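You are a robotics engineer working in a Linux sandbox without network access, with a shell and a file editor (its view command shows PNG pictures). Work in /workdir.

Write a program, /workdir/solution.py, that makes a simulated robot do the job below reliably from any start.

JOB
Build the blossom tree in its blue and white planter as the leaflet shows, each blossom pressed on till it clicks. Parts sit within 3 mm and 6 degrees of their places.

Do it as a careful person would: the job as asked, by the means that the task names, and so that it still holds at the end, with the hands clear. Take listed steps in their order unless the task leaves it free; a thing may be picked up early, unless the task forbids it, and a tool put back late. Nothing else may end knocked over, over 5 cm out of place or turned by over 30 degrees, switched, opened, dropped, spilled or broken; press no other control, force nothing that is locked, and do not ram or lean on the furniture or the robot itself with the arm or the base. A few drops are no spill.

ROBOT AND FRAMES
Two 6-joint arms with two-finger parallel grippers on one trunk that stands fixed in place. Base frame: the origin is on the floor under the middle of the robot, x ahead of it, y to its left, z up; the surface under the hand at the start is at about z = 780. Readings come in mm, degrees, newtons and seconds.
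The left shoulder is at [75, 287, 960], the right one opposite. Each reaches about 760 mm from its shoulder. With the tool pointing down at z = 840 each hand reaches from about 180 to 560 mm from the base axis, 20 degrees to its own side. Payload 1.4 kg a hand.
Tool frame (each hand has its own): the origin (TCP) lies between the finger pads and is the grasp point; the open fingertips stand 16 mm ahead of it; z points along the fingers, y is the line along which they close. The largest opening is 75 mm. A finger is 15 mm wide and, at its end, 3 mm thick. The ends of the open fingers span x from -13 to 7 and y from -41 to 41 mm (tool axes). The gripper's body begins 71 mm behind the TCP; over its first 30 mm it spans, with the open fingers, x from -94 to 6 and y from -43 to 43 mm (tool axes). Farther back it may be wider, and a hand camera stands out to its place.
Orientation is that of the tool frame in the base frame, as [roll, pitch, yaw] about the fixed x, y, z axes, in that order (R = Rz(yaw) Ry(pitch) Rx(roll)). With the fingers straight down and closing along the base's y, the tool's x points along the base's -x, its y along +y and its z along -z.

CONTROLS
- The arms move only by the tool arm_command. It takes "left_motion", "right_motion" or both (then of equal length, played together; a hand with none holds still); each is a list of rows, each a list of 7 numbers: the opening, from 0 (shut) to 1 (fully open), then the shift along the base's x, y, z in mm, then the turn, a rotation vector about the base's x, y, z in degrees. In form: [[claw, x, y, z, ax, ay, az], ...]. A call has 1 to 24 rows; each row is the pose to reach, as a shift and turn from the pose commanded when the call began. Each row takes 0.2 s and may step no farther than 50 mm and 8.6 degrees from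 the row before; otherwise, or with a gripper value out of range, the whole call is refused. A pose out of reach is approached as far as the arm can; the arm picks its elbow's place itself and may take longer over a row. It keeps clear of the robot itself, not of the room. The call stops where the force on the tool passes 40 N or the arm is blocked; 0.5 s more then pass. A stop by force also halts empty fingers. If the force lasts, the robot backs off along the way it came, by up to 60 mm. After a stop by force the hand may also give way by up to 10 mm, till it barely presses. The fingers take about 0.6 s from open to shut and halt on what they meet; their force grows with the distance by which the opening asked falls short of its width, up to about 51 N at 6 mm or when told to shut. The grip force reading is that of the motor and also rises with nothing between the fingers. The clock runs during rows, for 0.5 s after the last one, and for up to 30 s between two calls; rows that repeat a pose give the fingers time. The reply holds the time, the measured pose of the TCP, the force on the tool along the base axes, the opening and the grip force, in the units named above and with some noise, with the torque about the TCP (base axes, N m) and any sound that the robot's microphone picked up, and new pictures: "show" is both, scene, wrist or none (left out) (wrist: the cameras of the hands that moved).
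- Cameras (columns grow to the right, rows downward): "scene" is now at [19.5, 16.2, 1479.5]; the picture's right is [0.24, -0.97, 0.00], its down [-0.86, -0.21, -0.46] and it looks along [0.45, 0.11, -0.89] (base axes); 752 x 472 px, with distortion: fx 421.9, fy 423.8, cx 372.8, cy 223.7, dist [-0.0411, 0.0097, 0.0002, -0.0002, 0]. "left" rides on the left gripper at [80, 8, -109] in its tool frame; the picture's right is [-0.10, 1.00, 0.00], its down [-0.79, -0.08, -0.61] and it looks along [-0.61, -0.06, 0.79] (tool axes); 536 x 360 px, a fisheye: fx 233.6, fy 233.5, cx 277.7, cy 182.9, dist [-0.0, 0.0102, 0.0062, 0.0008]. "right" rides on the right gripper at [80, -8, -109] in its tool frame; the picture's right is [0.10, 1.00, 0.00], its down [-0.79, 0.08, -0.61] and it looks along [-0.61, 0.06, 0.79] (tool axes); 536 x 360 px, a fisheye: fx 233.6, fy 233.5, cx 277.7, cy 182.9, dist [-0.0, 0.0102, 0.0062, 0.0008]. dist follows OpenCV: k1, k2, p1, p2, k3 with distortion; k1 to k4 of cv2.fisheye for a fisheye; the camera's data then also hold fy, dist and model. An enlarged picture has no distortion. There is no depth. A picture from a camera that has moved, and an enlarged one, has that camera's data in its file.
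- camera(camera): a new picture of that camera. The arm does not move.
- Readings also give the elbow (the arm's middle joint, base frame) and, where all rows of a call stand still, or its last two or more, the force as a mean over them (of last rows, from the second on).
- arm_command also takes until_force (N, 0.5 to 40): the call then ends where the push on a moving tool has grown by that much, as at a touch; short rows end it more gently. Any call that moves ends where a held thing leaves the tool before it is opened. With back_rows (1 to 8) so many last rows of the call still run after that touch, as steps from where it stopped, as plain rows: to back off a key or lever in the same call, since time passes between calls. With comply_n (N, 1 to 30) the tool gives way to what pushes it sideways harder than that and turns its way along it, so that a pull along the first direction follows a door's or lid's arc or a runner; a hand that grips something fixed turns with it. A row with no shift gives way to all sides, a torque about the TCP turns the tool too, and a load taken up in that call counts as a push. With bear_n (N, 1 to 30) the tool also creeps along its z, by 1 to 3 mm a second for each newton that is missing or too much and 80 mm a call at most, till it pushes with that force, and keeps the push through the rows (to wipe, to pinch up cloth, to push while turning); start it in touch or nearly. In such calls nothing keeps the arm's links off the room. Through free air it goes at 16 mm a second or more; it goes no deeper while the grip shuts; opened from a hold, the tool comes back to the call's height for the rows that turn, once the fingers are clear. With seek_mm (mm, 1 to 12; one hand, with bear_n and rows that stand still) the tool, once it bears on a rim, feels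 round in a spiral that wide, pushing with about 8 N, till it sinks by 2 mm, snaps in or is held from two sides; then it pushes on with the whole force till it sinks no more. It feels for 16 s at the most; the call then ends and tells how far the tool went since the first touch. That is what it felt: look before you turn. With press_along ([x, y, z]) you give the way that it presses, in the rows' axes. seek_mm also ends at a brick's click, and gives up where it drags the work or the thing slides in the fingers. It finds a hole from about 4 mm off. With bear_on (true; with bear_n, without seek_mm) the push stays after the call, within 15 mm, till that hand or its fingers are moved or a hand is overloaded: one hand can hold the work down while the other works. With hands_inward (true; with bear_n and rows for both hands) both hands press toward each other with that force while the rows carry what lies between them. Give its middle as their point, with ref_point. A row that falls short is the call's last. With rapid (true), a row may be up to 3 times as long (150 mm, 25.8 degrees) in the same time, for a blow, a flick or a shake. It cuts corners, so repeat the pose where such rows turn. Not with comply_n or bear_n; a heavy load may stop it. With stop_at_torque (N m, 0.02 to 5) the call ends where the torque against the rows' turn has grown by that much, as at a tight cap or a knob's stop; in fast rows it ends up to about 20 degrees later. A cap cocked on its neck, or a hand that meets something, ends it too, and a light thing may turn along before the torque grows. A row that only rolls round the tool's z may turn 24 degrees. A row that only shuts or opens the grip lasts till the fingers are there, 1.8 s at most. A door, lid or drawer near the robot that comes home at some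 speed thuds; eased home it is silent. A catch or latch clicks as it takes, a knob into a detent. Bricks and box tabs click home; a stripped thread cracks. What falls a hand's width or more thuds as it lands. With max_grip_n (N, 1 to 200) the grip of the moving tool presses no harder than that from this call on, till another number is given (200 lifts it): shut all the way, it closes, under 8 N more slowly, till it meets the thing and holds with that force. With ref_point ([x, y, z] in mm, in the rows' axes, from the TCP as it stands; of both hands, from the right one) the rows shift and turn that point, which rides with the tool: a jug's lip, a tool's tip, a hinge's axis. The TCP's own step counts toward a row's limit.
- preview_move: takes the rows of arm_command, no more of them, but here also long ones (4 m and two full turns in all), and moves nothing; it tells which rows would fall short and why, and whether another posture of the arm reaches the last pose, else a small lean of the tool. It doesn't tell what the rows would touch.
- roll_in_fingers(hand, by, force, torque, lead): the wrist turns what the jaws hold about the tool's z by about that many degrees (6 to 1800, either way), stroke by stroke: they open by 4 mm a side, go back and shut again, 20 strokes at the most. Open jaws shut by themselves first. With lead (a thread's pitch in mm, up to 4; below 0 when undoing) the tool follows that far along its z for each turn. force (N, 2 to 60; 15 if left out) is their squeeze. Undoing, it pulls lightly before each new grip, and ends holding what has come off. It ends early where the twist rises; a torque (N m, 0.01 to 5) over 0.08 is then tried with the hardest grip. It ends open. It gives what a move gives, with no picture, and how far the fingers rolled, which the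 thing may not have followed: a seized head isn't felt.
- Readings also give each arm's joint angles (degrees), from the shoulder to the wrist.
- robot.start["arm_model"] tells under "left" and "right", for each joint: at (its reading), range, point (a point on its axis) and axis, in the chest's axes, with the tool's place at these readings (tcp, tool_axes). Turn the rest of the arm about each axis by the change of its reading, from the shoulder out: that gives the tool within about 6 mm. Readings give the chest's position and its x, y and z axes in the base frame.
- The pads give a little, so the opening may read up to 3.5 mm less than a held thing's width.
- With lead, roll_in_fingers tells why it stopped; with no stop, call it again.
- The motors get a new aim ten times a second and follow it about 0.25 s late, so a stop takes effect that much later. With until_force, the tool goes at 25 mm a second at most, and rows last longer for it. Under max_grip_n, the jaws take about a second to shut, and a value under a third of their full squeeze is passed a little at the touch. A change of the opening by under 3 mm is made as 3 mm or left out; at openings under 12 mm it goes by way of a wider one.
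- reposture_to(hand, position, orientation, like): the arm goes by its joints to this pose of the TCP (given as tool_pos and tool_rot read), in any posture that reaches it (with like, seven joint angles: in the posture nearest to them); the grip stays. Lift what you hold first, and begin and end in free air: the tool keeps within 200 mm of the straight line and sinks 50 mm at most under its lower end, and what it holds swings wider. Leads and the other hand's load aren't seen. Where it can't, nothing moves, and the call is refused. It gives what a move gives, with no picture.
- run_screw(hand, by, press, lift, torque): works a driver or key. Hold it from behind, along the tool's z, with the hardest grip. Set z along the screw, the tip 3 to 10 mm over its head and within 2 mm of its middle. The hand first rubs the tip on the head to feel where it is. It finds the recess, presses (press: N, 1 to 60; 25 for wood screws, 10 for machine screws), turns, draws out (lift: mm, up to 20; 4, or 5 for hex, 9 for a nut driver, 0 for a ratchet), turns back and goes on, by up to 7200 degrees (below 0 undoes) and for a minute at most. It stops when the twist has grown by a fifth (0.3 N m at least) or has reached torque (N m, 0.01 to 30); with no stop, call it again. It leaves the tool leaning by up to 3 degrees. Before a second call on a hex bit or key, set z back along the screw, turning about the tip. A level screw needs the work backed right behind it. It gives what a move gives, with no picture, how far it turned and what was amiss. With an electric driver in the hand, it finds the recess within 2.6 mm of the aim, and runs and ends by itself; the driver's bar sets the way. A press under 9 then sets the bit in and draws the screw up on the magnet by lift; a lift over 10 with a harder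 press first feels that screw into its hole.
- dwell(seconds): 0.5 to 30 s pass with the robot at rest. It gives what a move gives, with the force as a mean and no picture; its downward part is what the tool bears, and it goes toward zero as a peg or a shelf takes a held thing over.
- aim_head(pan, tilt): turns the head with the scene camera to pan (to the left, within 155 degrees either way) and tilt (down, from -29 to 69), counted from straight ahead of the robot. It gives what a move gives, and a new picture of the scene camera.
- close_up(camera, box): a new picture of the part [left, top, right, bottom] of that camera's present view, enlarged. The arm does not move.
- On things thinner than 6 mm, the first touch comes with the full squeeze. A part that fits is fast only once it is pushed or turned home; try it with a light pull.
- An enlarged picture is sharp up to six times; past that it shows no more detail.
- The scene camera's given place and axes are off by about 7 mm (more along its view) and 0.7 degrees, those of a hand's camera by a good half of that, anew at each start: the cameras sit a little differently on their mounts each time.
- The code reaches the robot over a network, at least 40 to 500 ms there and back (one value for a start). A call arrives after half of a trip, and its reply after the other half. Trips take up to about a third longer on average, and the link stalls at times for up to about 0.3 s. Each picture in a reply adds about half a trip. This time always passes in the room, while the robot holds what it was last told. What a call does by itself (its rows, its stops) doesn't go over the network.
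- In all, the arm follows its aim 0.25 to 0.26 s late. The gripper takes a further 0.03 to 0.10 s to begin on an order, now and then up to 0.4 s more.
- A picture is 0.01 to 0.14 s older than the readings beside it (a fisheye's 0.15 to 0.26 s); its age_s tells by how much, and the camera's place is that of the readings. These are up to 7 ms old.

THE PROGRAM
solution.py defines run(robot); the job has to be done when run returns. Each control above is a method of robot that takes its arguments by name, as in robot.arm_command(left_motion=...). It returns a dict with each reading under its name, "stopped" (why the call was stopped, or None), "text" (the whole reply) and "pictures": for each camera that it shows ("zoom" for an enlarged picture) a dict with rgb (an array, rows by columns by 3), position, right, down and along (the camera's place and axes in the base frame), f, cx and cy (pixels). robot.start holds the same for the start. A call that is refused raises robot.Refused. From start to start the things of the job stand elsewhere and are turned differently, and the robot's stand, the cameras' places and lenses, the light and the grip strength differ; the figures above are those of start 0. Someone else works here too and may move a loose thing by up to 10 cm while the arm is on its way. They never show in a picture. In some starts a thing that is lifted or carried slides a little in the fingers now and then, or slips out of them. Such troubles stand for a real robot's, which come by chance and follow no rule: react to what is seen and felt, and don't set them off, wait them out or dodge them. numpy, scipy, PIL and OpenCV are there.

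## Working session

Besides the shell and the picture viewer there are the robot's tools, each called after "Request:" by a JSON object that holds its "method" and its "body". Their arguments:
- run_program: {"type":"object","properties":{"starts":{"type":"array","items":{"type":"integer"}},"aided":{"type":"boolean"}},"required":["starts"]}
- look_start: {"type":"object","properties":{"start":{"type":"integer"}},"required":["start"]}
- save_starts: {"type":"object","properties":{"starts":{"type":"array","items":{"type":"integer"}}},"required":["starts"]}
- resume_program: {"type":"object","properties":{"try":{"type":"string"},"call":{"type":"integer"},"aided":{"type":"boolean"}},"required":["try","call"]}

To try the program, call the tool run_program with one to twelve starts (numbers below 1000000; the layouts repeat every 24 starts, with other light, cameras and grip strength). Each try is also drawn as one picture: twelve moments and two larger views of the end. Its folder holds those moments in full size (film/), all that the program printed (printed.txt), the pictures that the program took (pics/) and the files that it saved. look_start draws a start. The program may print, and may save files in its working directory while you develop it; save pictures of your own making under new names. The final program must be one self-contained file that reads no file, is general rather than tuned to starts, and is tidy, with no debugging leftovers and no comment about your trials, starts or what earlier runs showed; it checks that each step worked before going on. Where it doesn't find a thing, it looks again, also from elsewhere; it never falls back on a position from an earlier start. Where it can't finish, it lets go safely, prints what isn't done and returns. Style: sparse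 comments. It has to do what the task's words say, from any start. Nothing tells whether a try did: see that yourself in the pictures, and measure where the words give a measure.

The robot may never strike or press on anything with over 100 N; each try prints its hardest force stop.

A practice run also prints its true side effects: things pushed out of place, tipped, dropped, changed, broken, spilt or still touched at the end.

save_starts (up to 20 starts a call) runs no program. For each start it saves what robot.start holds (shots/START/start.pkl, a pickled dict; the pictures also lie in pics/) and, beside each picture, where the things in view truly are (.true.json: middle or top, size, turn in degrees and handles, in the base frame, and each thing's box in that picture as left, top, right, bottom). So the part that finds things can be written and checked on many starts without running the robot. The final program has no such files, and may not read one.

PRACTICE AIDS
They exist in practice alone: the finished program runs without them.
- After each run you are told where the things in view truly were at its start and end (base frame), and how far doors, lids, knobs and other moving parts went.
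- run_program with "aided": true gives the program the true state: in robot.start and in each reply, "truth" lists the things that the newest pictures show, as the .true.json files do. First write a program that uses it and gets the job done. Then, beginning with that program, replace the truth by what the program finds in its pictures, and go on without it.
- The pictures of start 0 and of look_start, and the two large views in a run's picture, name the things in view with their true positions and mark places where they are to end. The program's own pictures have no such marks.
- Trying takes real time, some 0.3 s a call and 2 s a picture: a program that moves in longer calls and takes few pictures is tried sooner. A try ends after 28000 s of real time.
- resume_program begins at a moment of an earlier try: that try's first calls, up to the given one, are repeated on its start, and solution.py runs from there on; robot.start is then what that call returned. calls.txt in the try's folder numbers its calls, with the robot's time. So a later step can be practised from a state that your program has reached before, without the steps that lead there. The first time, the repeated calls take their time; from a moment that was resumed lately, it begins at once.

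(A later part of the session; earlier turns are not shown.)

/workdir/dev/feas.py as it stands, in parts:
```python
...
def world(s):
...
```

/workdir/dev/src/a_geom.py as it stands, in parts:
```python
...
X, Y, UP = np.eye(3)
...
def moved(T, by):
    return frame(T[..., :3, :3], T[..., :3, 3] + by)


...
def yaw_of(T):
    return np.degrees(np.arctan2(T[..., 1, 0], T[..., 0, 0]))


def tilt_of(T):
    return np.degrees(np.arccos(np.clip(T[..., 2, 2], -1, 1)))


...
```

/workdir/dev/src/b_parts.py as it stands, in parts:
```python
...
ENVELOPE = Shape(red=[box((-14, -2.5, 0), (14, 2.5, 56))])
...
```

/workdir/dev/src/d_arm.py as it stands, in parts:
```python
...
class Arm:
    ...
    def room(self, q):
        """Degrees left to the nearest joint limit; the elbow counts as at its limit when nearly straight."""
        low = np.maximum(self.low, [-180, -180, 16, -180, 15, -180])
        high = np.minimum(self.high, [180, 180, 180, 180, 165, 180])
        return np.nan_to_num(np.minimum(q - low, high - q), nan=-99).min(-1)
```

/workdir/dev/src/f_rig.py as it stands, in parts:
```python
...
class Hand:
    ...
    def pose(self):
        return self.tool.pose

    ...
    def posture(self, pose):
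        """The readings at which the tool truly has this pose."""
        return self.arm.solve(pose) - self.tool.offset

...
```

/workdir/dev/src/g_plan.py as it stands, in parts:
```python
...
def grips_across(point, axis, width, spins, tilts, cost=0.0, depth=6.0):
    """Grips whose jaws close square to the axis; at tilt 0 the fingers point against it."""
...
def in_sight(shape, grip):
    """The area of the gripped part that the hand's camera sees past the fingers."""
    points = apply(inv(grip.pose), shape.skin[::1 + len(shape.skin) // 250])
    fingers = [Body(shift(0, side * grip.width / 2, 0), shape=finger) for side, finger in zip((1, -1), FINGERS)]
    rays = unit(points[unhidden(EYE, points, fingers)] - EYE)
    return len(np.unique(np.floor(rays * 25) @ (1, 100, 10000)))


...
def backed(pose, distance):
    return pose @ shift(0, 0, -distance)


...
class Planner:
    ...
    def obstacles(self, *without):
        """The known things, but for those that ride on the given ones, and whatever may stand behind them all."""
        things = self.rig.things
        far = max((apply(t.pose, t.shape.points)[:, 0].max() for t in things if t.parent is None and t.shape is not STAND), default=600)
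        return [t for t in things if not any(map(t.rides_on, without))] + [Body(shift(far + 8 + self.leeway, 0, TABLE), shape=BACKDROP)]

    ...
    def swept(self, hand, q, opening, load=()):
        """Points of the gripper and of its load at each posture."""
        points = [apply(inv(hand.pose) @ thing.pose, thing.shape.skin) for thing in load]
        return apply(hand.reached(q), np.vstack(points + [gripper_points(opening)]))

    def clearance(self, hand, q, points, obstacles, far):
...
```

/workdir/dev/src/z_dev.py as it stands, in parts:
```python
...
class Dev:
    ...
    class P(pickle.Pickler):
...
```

```bash
cd /workdir/dev; cat feas.py ff.sh mk2.sh x0.py lg.sh; cat src/z_dev.py; cat dv2.py
```

```text
from dv2 import *
class FakeRobot:
    def __init__(s,st): s.start=st
def world(s):
    os.chdir('/tmp'); st=shot(s); job=Job(FakeRobot(st)); job.lost=[]; rig=job.rig; T=true_of(s)
    def put(b,t):
        b.local=frame(about(UP,t['yaw']),t['centre'])@frame(p=-b.shape.middle); rig.things.append(b)
        if b.shape is BLOSSOM and t['tilt']>20:
            r=spin({0:76}.get(s,t['yaw']))@ways_to_lie(BLOSSOM)[t['tilt']>100]; b.local=moved(r,vec(*t['centre'][:2],780)-apply(r,BLOSSOM.middle)*(1,1,0))
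    g=lambda n:[t for t in T if t['name']==n]
    K=job.racked[0]; put(job.planter,g('planter')[0]); put(job.steps[0].parts[0],g('moss plate')[0]); put(K,g('tree trunk')[0]); K.local[2,3]=818
    for b,t in zip(job.blossoms,g('blossom')): put(b,t)
    for t in g('blossom tree leaflet')[:1]: put(Body(shape=STAND),t)
    job.rack.local=frame(about(UP,yaw_of(K.pose)),K.pose[:3,3])@shift(20,-55,-RACK_TOP); rig.things+=[job.rack]+job.racked[1:]
    for b in job.racked: b.parent=job.rack; b.local=shift(*ON_RACK[b.shape],RACK_TOP)
    job.lost=[b for b in job.blossoms if b not in rig.things]
    for h in rig.hands: pose_hand(h,PARK)
    return job
def pose_hand(h,q):
    h.q=q.copy(); h.belief.drive(h.tool,h.q)
    for body, link in zip(h.limbs, h.arm.links(h.q)[1:]): body.local = link
def describe(p):
    g=p.grip.pose
    return '%s%.1f w%.0f t%.0f'%(p.hand.side[0],p.cost,p.grip.width,180-tilt_of(g))
if __name__=='__main__':
  for s in map(int,sys.argv[1:]) if sys.argv[1:] else range(24):
    job=world(s); o=[];t0=time.time(); M=job.steps[0].parts[0]; job.clearings=[apply(M.pose,(x,0,0))[:2] for x in (0,-50,50)]
    for step in job.steps:
        d=''
        if step is job.steps[1]:
            for b in job.hemmed_in():
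                p=job.planner.choose(b,job.table_stops(b,job.clearings[:3])); d+='(NOC)' if p is None else '(C%.1f)'%p.cost
                if p: b.local=p.seat.local
        if not any(p in job.rig.things and p.parent in(None,job.rack) for p in step.parts): o.append('-'); continue
        for i in range(5):
            try: part,p=job.choose(step)
            except Trouble: d+='NONE'; part=step.parts[0]; p=Plan(None,None,step.goals[0],0); 
            else: d+=describe(p) if part.shape is not BLOSSOM else '%s%.1f'%(p.hand.side[0],p.cost)
            if 'NONE' in d and part.shape is BLOSSOM: break
            part.parent,part.local=p.seat.parent,p.seat.local
            if p.seat in step.goals: step.part=part; job.clicked+=[part]*(part.shape is BLOSSOM); break
            d+='>T ' if p.seat.parent is None else '>S '
            if part.shape is BLOSSOM and abs(tilt_of(part.pose)-90)<1: r=spin(yaw_of(part.pose@frame(about(Y,90))))@ways_to_lie(BLOSSOM)[0]; part.local=moved(r,vec(*part.pose[:2,3],780)); d+='!'
        if part.shape is BLOSSOM and step.base.shape is not TRUNK: p=job.pinch_plan(step); d+='[%s]'%('NO' if p is None else '%s%.1f'%(p.hand.side[0],p.cost))
        o.append(d)
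    print('%2d'%s,'|'.join(o),'%.0fs'%(time.time()-t0),flush=True)
cd /workdir/dev; (python3 feas.py 0 2 4 6 8 10 12 14 16 18 20 22 > /tmp/f1.txt 2>&1 & python3 feas.py 1 3 5 7 9 11 13 15 17 19 21 23 > /tmp/f2.txt 2>&1; wait); cat /tmp/f1.txt /tmp/f2.txt | sort -n
#!/bin/bash
# mk2.sh [experiment.py] : dev build ; mk2.sh final : clean build
cd /workdir/dev
if [ "$1" = final ]; then cat src/[a-y]_*.py > ../solution.py; else cat src/[a-z]_*.py $1 > ../solution.py; fi
python3 -m py_compile ../solution.py

#!/bin/bash
# lg.sh RUNDIRGLOB [pattern]: condensed dev log
for d in /workdir/runs/$1*; do echo "== $d"; grep -vE '\] look|CHECKPOINT' $d/dev.txt | grep -E "${2:-.}" | sed -e 's/  */ /g' -e 's/\[ /[/g' -e 's/ \]/]/g' | cut -c1-${W:-150}; cat $d/printed.txt | tail -12; done


# ---- development only
import pickle, os, time
from PIL import Image
np.set_printoptions(precision=2, suppress=True, linewidth=200)
DOWN = np.diag([-1., 1, -1])
class Dev:
    n = 0; log = []; pics = {}; robot = None; looks = 0; truth = {}; t = 0; out = None
def say(*a):
    if Dev.out is None: Dev.out = open('dev.txt', 'w')
    print(f'[{Dev.n}]', *a, file=Dev.out, flush=True)
import io, glob, json
G = globals()
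def freeze(obj, path, robot=None):
    named = {id(v): k for k, v in G.items() if isinstance(v, (Shape, type)) and not k.startswith('_') and getattr(v, '__module__', __name__) == __name__}
    named.update({id(f): i for i, f in enumerate(FINGERS)})
    class P(pickle.Pickler):
        def persistent_id(self, o):
            if id(o) in named: return ('g', named[id(o)])
            if o is Dev.robot and o is not None: return ('robot',)
            if isinstance(o, np.ndarray) and o.ndim == 3 and o.dtype == np.float32 and o.size > 1e5: return ('pic', Dev.pics.get(float(o[::37, ::41].sum(dtype=np.float64))), o.shape)
    with open(path, 'wb') as f: P(f).dump(obj)
def thaw(path, robot=None):
    files = sorted(glob.glob(os.path.dirname(path) + '/pics/*.png'))
    seen = {}
    class U(pickle.Unpickler):
        def persistent_load(self, k):
            if k[0] == 'g': return FINGERS[k[1]] if isinstance(k[1], int) else G[k[1]]
            if k[0] == 'robot': return robot
            if robot is None and k[1] is not None:
                for f in files[max(0, k[1] - 3):k[1] + 4] + files[::-1]:
                    a = np.array(Image.open(f).convert('RGB')).astype(np.float32)
                    if float(a[::37, ::41].sum(dtype=np.float64)) == keys[k[1]]: return a
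            return np.zeros(k[2], np.float32)
    keys = {v: k for k, v in pickle.load(open(os.path.dirname(path) + '/pics.pkl', 'rb')).items()}
    return U(open(path, 'rb')).load()
def note_pictures(r):
    for p in (r.get('pictures') or {}).values():
        Dev.pics.setdefault(float(np.asarray(p['rgb'], np.float32)[::37, ::41].sum(dtype=np.float64)), len(Dev.pics))
        pickle.dump(Dev.pics, open('pics.pkl', 'wb'))
_init = Rig.__init__
def init(self, robot):
    Dev.robot = robot; note_pictures(robot.start); Dev.truth = robot.start.get('truth'); _init(self, robot)
Rig.__init__ = init
def draw(view, things, scene, gamma=.8):
    im = np.ascontiguousarray((255 * (view.rgb / 255) ** gamma).astype(np.uint8))
    for t in things:
        e = Edges(view, t, scene, 1.5)
        if not e.count: continue
        m, w = e.match(.7)
        for p, ww in zip(e.uv, w):
            cv2.circle(im, tuple((p * 16).round().astype(int)), 14, (0, 255, 255) if ww > .15 else (255, 0, 255), -1, cv2.LINE_AA, 4)
    return im
_call, _fit, _follow = Rig.call, Belief.fit, Rig.follow
def call(self, name, **kw):
    r = _call(self, name, **kw); Dev.n += 1; note_pictures(r)
    if r.get('truth'):
        Dev.truth = r['truth']
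    Dev.log.append(dict(n=Dev.n, call=name, kw=kw, **{k: v for k, v in r.items() if k != 'pictures'}))
    for l in r['text'].split('\n'):
        if any(w in l.lower() for w in ('heard', 'out of reach')): say('HEARD', l)
    if r['stopped']: say('STOP', r['stopped'])
    return r
def fit(self, views, things, scene):
    before = {t: t.local for t in things}; t0 = time.process_time()
    freeze((self, views, things, scene), f'F{Dev.looks+1:03d}.pk')
    r = _fit(self, views, things, scene); Dev.looks += 1
    say(f'look{Dev.looks} {time.process_time()-t0:.1f}s', ' '.join(f'{t.name}:{s:.2f}' + ('' if t.slot is None else '(%.1f,%.1f)' % tuple(norm(gap(t.local, before[t]).reshape(2, 3)))) for t, s in r.items()))
    for i, v in enumerate(views):
        im = draw(v, things, scene); cv2.putText(im, f'{Dev.looks} c{Dev.n}', (3, 16), 0, .6, (255, 0, 255), 2)
        Image.fromarray(im).save(f'L{Dev.looks:03d}_{i}.jpg', quality=88)
    return r
def follow(self, hand, path):
    q0 = hand.q; _follow(self, hand, path)
    Dev.log[-1]['move'] = (hand.side, q0, path[-1], hand.q, hand.aim, hand.sense, hand.learnt.copy(), hand.held and hand.held.name)
Rig.call, Belief.fit, Rig.follow = call, fit, follow
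def dump(): pickle.dump(Dev.log, open('log.pkl', 'wb'))
NAMES = {'planter': PLANTER, 'moss plate': PLATE, 'tree trunk': TRUNK, 'lucky envelope': ENVELOPE, 'long branch': LONG, 'short branch': SHORT, 'blossom': BLOSSOM, 'branch rack': RACK, 'blossom tree leaflet': STAND}
def compare(rig, only=None):
    T = Dev.truth['things'] if isinstance(Dev.truth, dict) else Dev.truth or []
    o = []
    for b in only or rig.things:
        c = [t for t in T if NAMES.get(t['name']) is b.shape]
        if not c: continue
        t = min(c, key=lambda t: norm(b.middle - t['centre'])); dy = wrap(yaw_of(b.pose) - t['yaw'])
        if b.shape is BLOSSOM: dy = (dy + 36) % 72 - 36
        o.append('%s(%.0f,%.0f,%.0f|%.0f,%.0f/%d)' % (b.name[:5], *(b.middle - t['centre']), dy, tilt_of(b.pose), t['tilt']))
    return ' '.join(o)
def from_truth(rig):
    out = {}
    for t in Dev.truth['things'] if isinstance(Dev.truth, dict) else Dev.truth:
        s = NAMES.get(t['name'])
        if s is None: continue
        T = frame(about(UP, t['yaw']), t['centre']) @ frame(p=-s.middle)
        b = Body(T, None, s, t['name']); rig.things.append(b); out.setdefault(t['name'], []).append(b)
        if s in (RACK, STAND): continue
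        flat = s in (PLANTER, PLATE, BLOSSOM)
        if flat: b.local[2, 3] = 788 if 785 < T[2, 3] < 792 else 780
        rig.belief.add(b, [8, 8, .3, .3, .3, 3] if flat else [8, 8, 1, 2, 2, 3])
    return out
def mark(job, *more):
    freeze((job, more), f'C{Dev.n:03d}.pk'); say('CHECKPOINT', Dev.n)
_run = run
def main(robot): _run(robot)
def run(robot):
    try: main(robot)
    finally: dump()
import glob,json,pickle,os,sys,time
from PIL import Image
HERE='/workdir/dev/'
for _f in sorted(glob.glob(HERE+'src/[a-z]_*.py')):
    if not os.path.basename(_f)[0] in os.environ.get('SKIP',''): exec(compile(open(_f).read(),_f,'exec'))
np.set_printoptions(precision=2,suppress=True,linewidth=170)
def shot(s): return pickle.load(open(f'/workdir/shots/{s}/start.pkl','rb'))

def rundir(n):
    r=str(n).split(':'); return sorted(glob.glob(f'/workdir/runs/{int(r[0]):03d}_'+('start'+r[1] if r[1:] else '*')))[0]
def look_of(run,n): return thaw(f'{rundir(run)}/F{n:03d}.pk')
def log_of(run): return pickle.load(open(rundir(run)+'/log.pkl','rb'))
def sheet(ims,cols,scale=1):
    if scale!=1: ims=[cv2.resize(i,None,fx=scale,fy=scale,interpolation=cv2.INTER_AREA) for i in ims]
    h=max(i.shape[0] for i in ims);w=max(i.shape[1] for i in ims)
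    ims=[np.pad(i,((0,h-i.shape[0]),(0,w-i.shape[1]),(0,0))) for i in ims]
    while len(ims)%cols: ims.append(ims[0]*0)
    Image.fromarray(np.vstack([np.hstack(ims[i:i+cols]) for i in range(0,len(ims),cols)])).save(HERE+'m.png')
Belief.fit=_fit
Dev.out=sys.stdout
def true_of(s):
    th={}
    for c in ['scene','left','right']:
        for t in json.load(open(f'/workdir/shots/{s}/pics/000_{c}.true.json'))['things']: th[t['name'],tuple(t['centre'])]=t
    return list(th.values())
def wire(im,v,b,col=(255,0,255)):
    for a,c in zip(b.shape.first,b.shape.first[1:]):
        P=apply(b.pose,b.shape.points[a:c]); 
        for i,j in {tuple(sorted((s[k],s[k-1]))) for s in ConvexHull(P).simplices for k in range(3)}:
            cv2.polylines(im,[v.project(np.linspace(P[i],P[j],12)).astype(np.int32)],False,col,1)
    return im
def pic_of(f):
    c=json.load(open(f[:-4]+'.json')); c['rgb']=np.array(Image.open(f).convert('RGB')); return c
```

```bash
cd /workdir/dev; cat src/c_vision*; time bash ff.sh
```

```text
# ---------------------------------------------------------------- pictures

class Body:
    """Something posed relative to a parent. With a slot in the belief, that pose is uncertain."""

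    def __init__(self, local=np.eye(4), parent=None, shape=None, name=''):
        self.local, self.parent, self.shape, self.name = local, parent, shape, name
        self.slot = None

    @property
    def pose(self):
        return self.local if self.parent is None else self.parent.pose @ self.local

    @property
    def middle(self):
        return apply(self.pose, self.shape.middle)

    @property
    def root(self):
        """The lowest part of the stack that this one is built on."""
        return self if self.parent is None or self.parent.shape is None else self.parent.root

    def rides_on(self, other):
        return self is other or (self.parent is not None and self.parent.rides_on(other))

    def twists(self, point):
        """Shift of the point (mm) and turn (radians), in base axes, for each error term."""
        pose = self.pose
        axes = np.radians(pose[:3, :3].T)
        return np.block([[pose[:3, :3], np.cross(axes, point - pose[:3, 3]).T], [np.zeros((3, 3)), axes.T]])

    def correct(self, error):
        self.local = self.local @ frame(turn(error[3:]), error[:3])


def camera_pose(picture):
    axes = np.array([picture['right'], picture['down'], picture['along']], float).T
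    return frame(turn(turn_of(axes)), picture['position'])


class View(Body):
    """A picture that rides on a camera; its axes are right, down and along."""

    def __init__(self, picture, camera, camera_as_read):
        super().__init__(inv(camera_as_read) @ camera_pose(picture), camera)
        self.rgb = np.asarray(picture['rgb'], np.float32)
        self.f = vec(picture['f'], picture.get('fy', picture['f']))
        self.centre = vec(picture['cx'], picture['cy'])
        self.fisheye = picture.get('model') == 'fisheye'
        self.dist = picture.get('dist')
        self.size = vec(self.rgb.shape[1], self.rgb.shape[0])

    def stretch(self, xy):
        k, r2 = self.dist, np.minimum(dot(xy, xy), 3)[..., None]
        if self.fisheye:
            return 1 + r2 * (k[0] + r2 * (k[1] + r2 * (k[2] + r2 * k[3])))
        return 1 if k is None else 1 + r2 * (k[0] + r2 * (k[1] + r2 * k[4]))

    def pixels(self, local):
        if self.fisheye:
            xy = unit(local[..., :2]) * np.arctan2(norm(local[..., :2]), local[..., 2])[..., None]
        else:
            xy = local[..., :2] / np.maximum(local[..., 2:], 1.0)
        return xy * self.stretch(xy) * self.f + self.centre

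    def project(self, points):
        return self.pixels(apply(inv(self.pose), points))

    def slopes(self, points):
        """Change of each point's pixel for a mm along each base axis."""
        points = np.asarray(points)[..., None, :]
        return (self.project(points + 0.1 * np.eye(3)) - self.project(points)) * 10

    def scale(self, point):
        """Pixels per mm at the point."""
        return self.f[0] / norm(point - self.pose[:3, 3])

    def rays(self, uv):
        seen = xy = (np.asarray(uv, float) - self.centre) / self.f
        for _ in range(0 if self.dist is None else 6):
            xy = seen / self.stretch(xy)
        r = norm(xy)[..., None]
        local = np.concatenate([unit(xy) * np.sin(r), np.cos(r)] if self.fisheye else [xy, np.ones_like(r)], -1)
        return unit(local) @ self.pose[:3, :3].T

    def on_level(self, uv, z):
        rays, eye = self.rays(uv), self.pose[:3, 3]
        return eye + rays * (z - eye[2]) / np.minimum(rays[..., 2:], -1e-3)

    def inside(self, uv, margin=0):
        return ((uv >= margin) & (uv <= self.size - 1 - margin)).all(-1)

    def sample(self, uv):
        uv = uv.astype(np.float32)
        return cv2.remap(self.rgb, uv[..., 0], uv[..., 1], cv2.INTER_LINEAR, borderMode=cv2.BORDER_REPLICATE)


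def unhidden(eye, points, scene):
    """Which of the points nothing of the scene hides from the eye."""
    free = np.ones(len(points), bool)
    for other in scene:
        back = inv(other.pose)
        t = other.shape.hits(apply(back, eye), unit(points - eye) @ back[:3, :3].T)
        free &= t.min(1) > norm(points - eye) - 1.5
    return free


def share_seen(eye, points, scene):
    return unhidden(eye, points, scene).sum() / max(len(points), 1)


def likeness(rgb, colour):
    """How much each pixel looks like the colour, from 0 to 1."""
    r, g, b = (rgb[..., i] + 3 for i in range(3))
    rg, gb = (r - g) / (r + g), (g - b) / (g + b)
    if colour == 'blue':
        return ramp((b - r) / (b + r), 0.08, 0.22) * ramp(-gb, 0.03, 0.10)
    if colour == 'green':
        return ramp(-rg, 0.04, 0.13) * ramp(gb, 0.10, 0.22)
    if colour == 'red':
        return ramp(rg, 0.28, 0.42)
    if colour == 'yellow':
        return ramp(gb, 0.42, 0.58) * ramp(rg, -0.03, 0.02) * ramp(rg, 0.34, 0.26)
    if colour == 'orange':
        return ramp(rg, 0.22, 0.32) * ramp(gb, 0.2, 0.35)
    if colour == 'gold':
        return ramp(gb, 0.30, 0.48) * ramp(rg, -0.03, 0.03)
    if colour == 'brown':
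        return ramp(rg - gb, -0.09, -0.02) * ramp(rg, 0.04, 0.09) * ramp(rg, 0.36, 0.28) * ramp(g, 125, 90)
    if colour == 'black':
        return ramp(g, 125, 85) * ramp(np.abs(rg), 0.17, 0.11) * ramp(np.abs(gb), 0.24, 0.16)
    if colour == 'white':
        return ramp(b, 50, 150) * ramp(np.abs(rg), 0.13, 0.08) * ramp(np.abs(gb), 0.18, 0.11)
    return ramp(np.abs(rg), 0.11, 0.06) * ramp(np.abs(gb), 0.19, 0.12)


def outline(view, thing, scene, spacing=6):
    """The thing's visible colour borders: points in its frame, pixels, outward normals and colours."""
    shape = thing.shape
    local = apply(inv(view.pose) @ thing.pose, shape.points)
    flat = view.pixels(local)
    found = [np.zeros((0, 4))]
    for i, colour in enumerate(shape.colours):
        span = slice(shape.first[i], shape.first[i + 1])
        if colour == 'plain' or local[span, 2].min() < 15:
            continue
        a = cv2.convexHull((local[span, :2] / local[span, 2:]).astype(np.float32), returnPoints=False)[:, 0] + span.start
        b = np.roll(a, -1)
        ends = np.r_[0, np.cumsum(norm(flat[b] - flat[a]))]
        at = np.arange(spacing / 2, ends[-1], max(spacing, ends[-1] / 150))
        side = np.searchsorted(ends, at) - 1
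        found.append(np.c_[a[side], b[side], (at - ends[side]) / np.diff(ends)[side], np.full(len(at), i)])
    found = np.vstack(found)
    a, b, piece = found[:, [0, 1, 3]].T.astype(int)
    part = found[:, 2:3]
    point = local[a] * (1 - part) + local[b] * part
    uv = view.pixels(point)
    normal = unit(view.pixels(point + 0.1 * unit(local[b] - local[a])) - uv) @ np.array([[0, -1], [1, 0]])
    colours = shape.colours[piece]
    keep = np.nonzero(view.inside(uv, 4))[0]
    rays, eye = view.rays(uv + 1.5 * normal), view.pose[:3, 3]
    for other in [thing] + [o for o in scene if o is not thing]:
        back = inv(other.pose)
        t = other.shape.hits(apply(back, eye), rays[keep] @ back[:3, :3].T)
        alike = (colours[keep][:, None] == other.shape.colours) | (other is thing and 'black' in colours)
        keep = keep[~((t < norm(point[keep])[:, None] - 1.5) | (alike & np.isfinite(t))).any(1)]
    own = shape.points[a] * (1 - part) + shape.points[b] * part
    return own[keep], uv[keep], normal[keep], colours[keep]


class Edges:
    """Candidate picture edges across the outline of one thing in one view, within reach (mm) of it."""

    def __init__(self, view, thing, scene, reach):
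        self.view, self.thing = view, thing
        self.scale = view.scale(thing.middle)
        self.points, self.uv, self.normal, colours = outline(view, thing, scene, np.clip(2 * self.scale, 3, 6))
        self.count = len(self.uv)
        if not self.count:
            return
        reach = int(np.clip(reach * self.scale, 3, 30))
        t = np.arange(-reach - 4, reach + 5)
        line = self.uv[:, None] + t[:, None] * self.normal[:, None]
        side = self.normal[:, None, ::-1] * [1.5, -1.5]
        rgb = (view.sample(line - side) + view.sample(line) + view.sample(line + side)) / 3
        like = np.zeros(rgb.shape[:2], np.float32)
        for colour in set(colours):
            like[colours == colour] = likeness(rgb[colours == colour], colour)
        step = norm(rgb[:, 2:] - rgb[:, :-2])
        before, here, after = step[:, 2:-4], step[:, 3:-3], step[:, 4:-2]
        inner = (like[:, :-8] + like[:, 1:-7] + like[:, 2:-6]) / 3
        outer = (like[:, 6:-2] + like[:, 7:-1] + like[:, 8:]) / 3
        peak = (here >= before) & (here > after)
        self.score = peak * ramp(here, 4, 30) ** 0.5 * np.clip(inner - outer + 0.25 * inner * ramp(here, 25, 70), 0, 1)
        self.offset = t[4:-4] + np.clip((after - before) / np.maximum(2 * (2 * here - before - after), 1e-6), -0.5, 0.5)

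    def match(self, width):
        """Pixels from each outline point to its best edge within about width (mm), and that edge's weight."""
        now = dot(self.view.project(apply(self.thing.pose, self.points)) - self.uv, self.normal)
        miss = self.offset - now[:, None]
        weight = self.score / (1 + (miss / max(1.0, width * self.scale)) ** 2) ** 2
        best = weight.argmax(1)[:, None]
        return np.take_along_axis(miss, best, 1)[:, 0], np.take_along_axis(weight, best, 1)[:, 0]

    def support(self):
        """The share of the outline that the picture bears out."""
        return float(np.mean(self.match(0.7)[1] > 0.15))

    def evidence(self, width):
        """Information matrix and vector for the thing's twist about its middle, capped by the model's accuracy."""
        miss, weight = self.match(width)
        points = apply(self.thing.pose, self.points)
        slope = rotate(self.view.slopes(points), self.normal)
        rows = np.c_[slope, np.cross(points - self.thing.middle, slope)]
        weighted = rows.T * weight / max(0.6, width * self.scale / 2) ** 2
        floor = np.diag(np.repeat([1, 1 / self.thing.shape.radius], 3) * self.thing.shape.accuracy) ** 2
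        cap = np.linalg.inv(np.eye(6) + weighted @ rows @ floor)
        return cap @ weighted @ rows, cap @ weighted @ miss


def find_shift(view, things, scene, reach, maps=None):
    """The picture shift, up to reach pixels, that best lays the things' outlines on their colours, and its score."""
    step = max(1, int(round(min(reach / 24, 1.2 * view.scale(things[0].middle)))))
    n = int(reach / step) + 1
    maps = {} if maps is None else maps
    total, count = np.zeros((2 * n + 1, 2 * n + 1), np.float32), 0
    for thing in things:
        _, uv, normal, colours = outline(view, thing, scene, max(3, 3 * step))
        for colour in set(colours):
            if (colour, step, n) not in maps:
                small = cv2.resize(view.rgb, None, fx=1 / step, fy=1 / step, interpolation=cv2.INTER_AREA)
                like = cv2.GaussianBlur(likeness(small, colour), (0, 0), 1.0)
                maps[colour, step, n] = cv2.copyMakeBorder(like, *[n + 4] * 4, cv2.BORDER_REPLICATE)
            for sign in (1, -1):
                at = (uv[colours == colour] + 0.5) / step - 0.5 - sign * 1.5 * normal[colours == colour]
                for u, v in np.round(at).astype(int) + 4:
                    total += sign * maps[colour, step, n][v:v + 2 * n + 1, u:u + 2 * n + 1]
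        count += len(uv)
    v, u = np.mgrid[-n:n + 1, -n:n + 1]
    total = total / max(count, 10) * (1 - 0.15 * (u ** 2 + v ** 2) / n ** 2)
    best = np.unravel_index(total.argmax(), total.shape)
    return vec(u[best], v[best]) * step, float(total[best])
 0 l0.1 w26 t20|l0.5 w10 t26|l3.3 w28 t55|l0.6 w10 t20|l0.7 w10 t20|l0.0[r2.7]|r0.0[r1.9]|l0.2[r2.4]|r0.2[r1.7]|l1.7|r7.6>T l1.7 15s
 1 r0.5 w26 t30|l1.4 w10 t38|l2.6 w28 t55|l0.9 w10 t30|l1.6 w10 t40|l0.4[l2.5]|r0.5[r1.9]|l1.2[l1.7]|r0.7[r1.7]|l1.6|r1.6 10s
 2 l0.1 w26 t20|l0.5 w10 t25|l4.0 w28 t55|l0.5 w10 t20|l0.5 w10 t20|l0.1[r2.7]|l0.2[r2.0]|l0.5[r2.4]|r0.5[r1.8]|l0.9|r2.9 7s
 3 r0.5 w26 t30|l1.6 w10 t43|l2.6 w28 t55|l0.9 w10 t30|l1.7 w10 t40|l0.8[l2.5]|r0.6[r1.9]|l3.1[l1.7]|r1.0[r1.7]|r2.8|r2.2 3s
 4 l0.1 w26 t20|(C2.1)l0.4 w10 t25|l3.4 w28 t55|l0.5 w10 t20|r0.5 w10 t20|l0.0[l2.6]|r0.0[l1.9]|l0.3[l1.9]|r0.1[r2.2]|r0.4|r2.6 6s
 5 l0.4 w26 t20|(C2.1)(C2.2)l1.4 w13 t18|l2.4 w28 t5|l1.5 w10 t30|l3.1 w9 t19|r0.0[r4.6]|l0.1[l3.8]|r0.0[l2.4]|l0.1[l1.9]|r0.1|r3.0 9s
 6 l0.1 w26 t20|(C2.0)l0.5 w10 t25|l3.0 w28 t55|l0.6 w10 t20|l1.6 w10 t20|l0.1[r2.5]|r0.1[r2.1]|l0.9[l2.0]|r1.0[r1.9]|r1.9|r3.8 11s
 7 r0.4 w26 t20|l1.2 w10 t38|l2.7 w28 t55|l0.8 w10 t20|l1.5 w10 t40|l0.2[l2.5]|r0.3[r1.9]|l2.2[l1.7]|r0.7[r1.7]|l2.0|r1.1 3s
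 8 r0.1 w26 t20|l0.6 w10 t29|l2.6 w28 t55|l0.5 w10 t20|l1.1 w10 t30|l0.0[l2.5]|r0.0[l1.9]|l0.7[l1.7]|r0.4[r1.7]|r1.0|r1.5 4s
 9 l0.1 w26 t20|(C2.1)l0.5 w10 t25|l3.0 w28 t55|l0.5 w10 t20|l0.9 w10 t20|l0.0[l2.7]|r0.0[l2.0]|r1.1[l2.0]|r0.1[r2.1]|r1.8|r3.0 9s
10 l0.1 w26 t20|(C2.2)(C2.1)(C2.1)l1.5 w13 t28|l2.0 w28 t5|l1.5 w10 t30|l2.8 w10 t20|r0.1[NO]|l0.1[l3.4]|r0.0[r1.7]|l0.1[l1.9]|r1.5|l2.3 12s
11 l0.1 w26 t20|l0.7 w10 t29|l2.6 w28 t55|l0.5 w10 t20|l1.1 w10 t30|l0.0[l2.5]|l0.5[l1.8]|l0.4[l1.7]|r1.6[r1.7]|l1.8|l2.5 5s
12 r0.6 w26 t20|(C2.6)l3.6 w10 t45|l4.2 w28 t20>T r2.0 w28 t5|l3.8 w10 t30>S r0.8 w10 t20|l3.5 w10 t30|r0.0[NO]|r0.0[l3.0]|r0.1[l2.7]|l0.2[l1.7]|r1.8|r2.4 12s
13 l0.1 w26 t20|(C2.8)l0.6 w10 t29|l2.8 w28 t55|l0.5 w10 t20|l1.3 w10 t30|l0.1[l2.5]|r0.0[r1.8]|l0.2[l1.8]|r0.3[r1.7]|l0.9|r1.3 6s
14 r0.3 w26 t20|l0.5 w10 t26|l2.9 w28 t55|l0.6 w10 t20|l0.8 w10 t20|l0.0[r2.7]|l0.0[r1.9]|l0.2[r2.4]|l0.3[r1.6]|l1.4|r1.9 7s
15 l0.4 w26 t20|l3.4 w10 t31>S l0.7 w13 t28|l8.1 w28 t20>T l6.0 w5 t50|l2.2 w10 t30|l4.3 w10 t22|l0.6[NO]|l0.2[l3.7]|r0.0[r1.7]|l0.0[l1.8]|l0.4|r2.0 8s
16 r0.1 w26 t20|l1.1 w10 t35|r2.9 w28 t55|l0.5 w10 t20|r0.9 w10 t30|l0.0[l2.5]|r0.0[r1.9]|l0.3[l1.7]|r0.2[r1.7]|r0.8|r1.0 4s
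17 l0.2 w26 t20|(C3.8)(C2.1)l0.4 w10 t25|l3.5 w28 t55|l0.5 w10 t20|l1.3 w10 t20|r0.0[r2.6]|r0.1[l2.1]|l0.4[l2.1]|r0.1[r2.2]|r0.5|r1.0 11s
18 r0.1 w26 t20|l1.9 w10 t44|r2.8 w28 t60|l0.9 w10 t20|r1.6 w10 t40|r0.0[l2.4]|r0.0[r2.0]|l0.1[l1.6]|r0.1[r1.8]|r0.2|r0.5 3s
19 l0.0 w26 t20|l0.4 w10 t25|l2.9 w28 t55|l0.5 w10 t20|l3.1 w9 t34|l0.5[r2.7]|r0.0[l2.0]|r2.2[l2.1]|r1.1[r2.0]|r4.1|r12.8>T !r1.9 11s
20 l0.1 w26 t20|(C2.6)l0.5 w10 t25|l3.0 w28 t55|l0.6 w10 t20|l0.6 w10 t20|l0.0[r2.6]|r0.0[r1.9]|l0.3[r2.3]|r0.1[r1.7]|l0.3|r1.5 8s
21 r0.2 w26 t20|(C2.6)l1.2 w10 t35|l2.7 w28 t55|l0.5 w10 t20|r1.6 w10 t40|l0.0[l2.4]|r0.3[r1.8]|l0.8[l1.7]|r1.7[r1.7]|r2.6|r4.2 9s
22 l1.0 w26 t0|l0.5 w10 t25|l2.9 w28 t10|l0.6 w10 t20|l0.6 w10 t20|l0.1[r2.5]|l0.1[r1.8]|l0.6[r2.1]|l0.8[r1.7]|r2.7|r3.1>T l0.1 8s
23 l0.4 w26 t20|l0.8 w10 t29|l2.6 w28 t55|l0.6 w10 t20|l1.2 w10 t30|l0.1[l2.5]|r0.4[l1.9]|l0.7[l1.7]|r0.8[r1.6]|l0.6|r1.8 4s
real	1m38.548s
user	3m5.435s
sys	0m1.008s
```

```bash
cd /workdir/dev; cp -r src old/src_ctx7
cat > z1.py <<'E'
from feas import *
def cands():
    G=[]
    for x in (-9,0,9):
        for g in grips_across((x,0,50),UP,5,[90,270],np.arange(-80,81,5),depth=10): G.append((f'w5 x{x}',g))
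    for g in grips_across((0,0,52),UP,28,[0,180],np.arange(-70,71,5),depth=13): G.append(('w28 hi',g))
    for g in grips_across((0,0,49),UP,28,[0,180],np.arange(-70,71,5),depth=9): G.append(('w28',g))
    return G
for s in map(int,sys.argv[1:]):
    job=world(s); P=job.planner
    for st in job.steps[:2]:
        p=st.parts[0]; p.parent,p.local=st.base,st.goals[0].local
    st=job.steps[2]; E=st.parts[0]; others=P.obstacles(E); out=[]
    print('==',s,'env',E.pose[:3,3],yaw_of(E.pose).round(),'slot',st.goals[0].pose[:3,3],yaw_of(st.goals[0].pose).round())
    for h in job.rig.hands:
      for n,g in cands():
        for gi,goal in enumerate(st.goals):
            a,b=E.pose@g.pose,goal.pose@g.pose
            ra=[h.arm.room(h.posture(x)) for x in (a,moved(a,14*UP),backed(a,36))]; rb=[h.arm.room(h.posture(x)) for x in (b,moved(b,22*UP),backed(b,36))]
            if min(ra[0],rb[0])<3: continue
            fr=[]
            for x in (a,b):
                q=h.posture(np.array([x,backed(x,15),backed(x,36),moved(x,22*UP),moved(x,34*UP)]))
                if not np.isfinite(q).all(): fr.append(-9); continue
                fr.append(P.clearance(h,q,P.swept(h,q,g.width+8),others,14))
            if min(fr)<2.5: continue
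            out.append((min(min(fr),8)+min(min(ra[1],rb[1]),12)/2,h.side[0],n,round(180-tilt_of(g.pose)),'camz %.1f'%g.pose[2,0],np.round(ra),np.round(rb),np.round(fr,1),'sight',in_sight(ENVELOPE,g)))
    for o in sorted(out,key=lambda o:-o[0])[:9]: print(*o[1:])
E
python3 z1.py 5 10 12 15
```

```text
== 5 env [407.73 215.69 818.  ] -100.0 slot [450.1   48.27 818.  ] 73.0
l w5 x-9 30 camz 0.5 [28. 25. 20.] [28. 24. 21.] [14.   6.2] sight 12
l w5 x-9 35 camz 0.6 [27. 24. 18.] [29. 25. 21.] [14.   5.6] sight 14
l w5 x9 25 camz 0.4 [25. 22. 16.] [27. 23. 20.] [8.8 5.4] sight 16
l w5 x-9 25 camz 0.4 [29. 27. 21.] [27. 23. 20.] [14.   5.4] sight 16
l w5 x-9 20 camz 0.3 [30. 28. 23.] [26. 22. 19.] [14.   5.1] sight 16
l w5 x9 20 camz 0.3 [26. 24. 18.] [26. 22. 19.] [14.   5.1] sight 16
l w5 x9 15 camz 0.3 [28. 25. 20.] [24. 20. 17.] [14.   3.9] sight 20
l w5 x-9 15 camz 0.3 [31. 28. 23.] [24. 20. 17.] [14.   3.9] sight 20
l w5 x0 35 camz 0.6 [28. 25. 19.] [29. 26. 22.] [14.   3.9] sight 12
== 10 env [475.06 236.02 818.  ] -91.0 slot [469.   105.78 818.  ] 94.0
l w5 x-9 45 camz 0.7 [22. 19. 12.] [16. 16. 21.] [8.8 7.7] sight 16
l w5 x-9 40 camz 0.6 [23. 21. 15.] [15. 15. 20.] [11.2  6.8] sight 16
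l w5 x-9 35 camz 0.6 [25. 22. 16.] [14. 14. 18.] [13.4  6.3] sight 14
l w5 x-9 30 camz 0.5 [26. 23. 18.] [13. 13. 16.] [14.   6.1] sight 12
l w5 x-9 55 camz -0.8 [11. 11.  5.] [22. 22. 21.] [14.   6.3] sight 28
l w5 x0 50 camz 0.8 [21. 19. 12.] [15. 15. 21.] [8.7 5.4] sight 16
l w5 x-9 25 camz 0.4 [26. 24. 18.] [12. 12. 15.] [14.   5.4] sight 16
l w5 x0 45 camz 0.7 [23. 21. 14.] [14. 14. 19.] [9.  5.3] sight 16
l w5 x-9 50 camz -0.8 [15. 15.  9.] [27. 27. 26.] [14.   5.2] sight 26
== 12 env [468.73 203.78 818.  ] -75.0 slot [421.46 -36.41 818.  ] 96.0
l w5 x-9 60 camz -0.9 [16. 16. 15.] [30. 30. 28.] [14.   6.9] sight 24
l w5 x-9 55 camz -0.8 [21. 21. 20.] [34. 34. 32.] [14.   6.3] sight 28
l w5 x-9 65 camz -0.9 [11. 11. 10.] [27. 27. 23.] [6.2 7.7] sight 26
l w5 x-9 50 camz -0.8 [27. 27. 26.] [38. 38. 36.] [14.   5.2] sight 26
l w5 x0 65 camz -0.9 [11. 11. 10.] [27. 27. 24.] [6.2 4.4] sight 28
l w5 x0 60 camz -0.9 [17. 17. 15.] [31. 31. 28.] [14.   3.8] sight 28
l w5 x-9 45 camz -0.7 [32. 32. 31.] [42. 42. 41.] [14.   2.8] sight 26
== 15 env [555.74 277.27 818.  ] -86.0 slot [511.45 149.03 818.  ] 88.0
l w5 x-9 30 camz 0.5 [ 9.  6. -2.] [27. 23. 20.] [14.   6.1] sight 12
l w5 x-9 35 camz 0.6 [ 8.  5. -5.] [28. 24. 20.] [14.   6.3] sight 14
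l w5 x-9 25 camz 0.4 [10.  7. -1.] [26. 22. 19.] [14.   5.4] sight 16
l w5 x-9 20 camz 0.3 [10.  7. -0.] [25. 20. 17.] [14.   5.1] sight 16
l w5 x-9 40 camz 0.6 [ 6.  3. -9.] [29. 25. 20.] [14.   6.8] sight 16
l w5 x-9 15 camz 0.3 [10.  7.  0.] [23. 19. 16.] [14.   3.9] sight 20
l w5 x0 35 camz 0.6 [ 9.  6. -2.] [28. 25. 21.] [14.   3.9] sight 12
l w5 x0 45 camz 0.7 [ 6.  3. -9.] [30. 27. 22.] [14.   5.3] sight 16
l w5 x0 40 camz 0.6 [ 8.  5. -5.] [30. 26. 22.] [14.   3.9] sight 14
```

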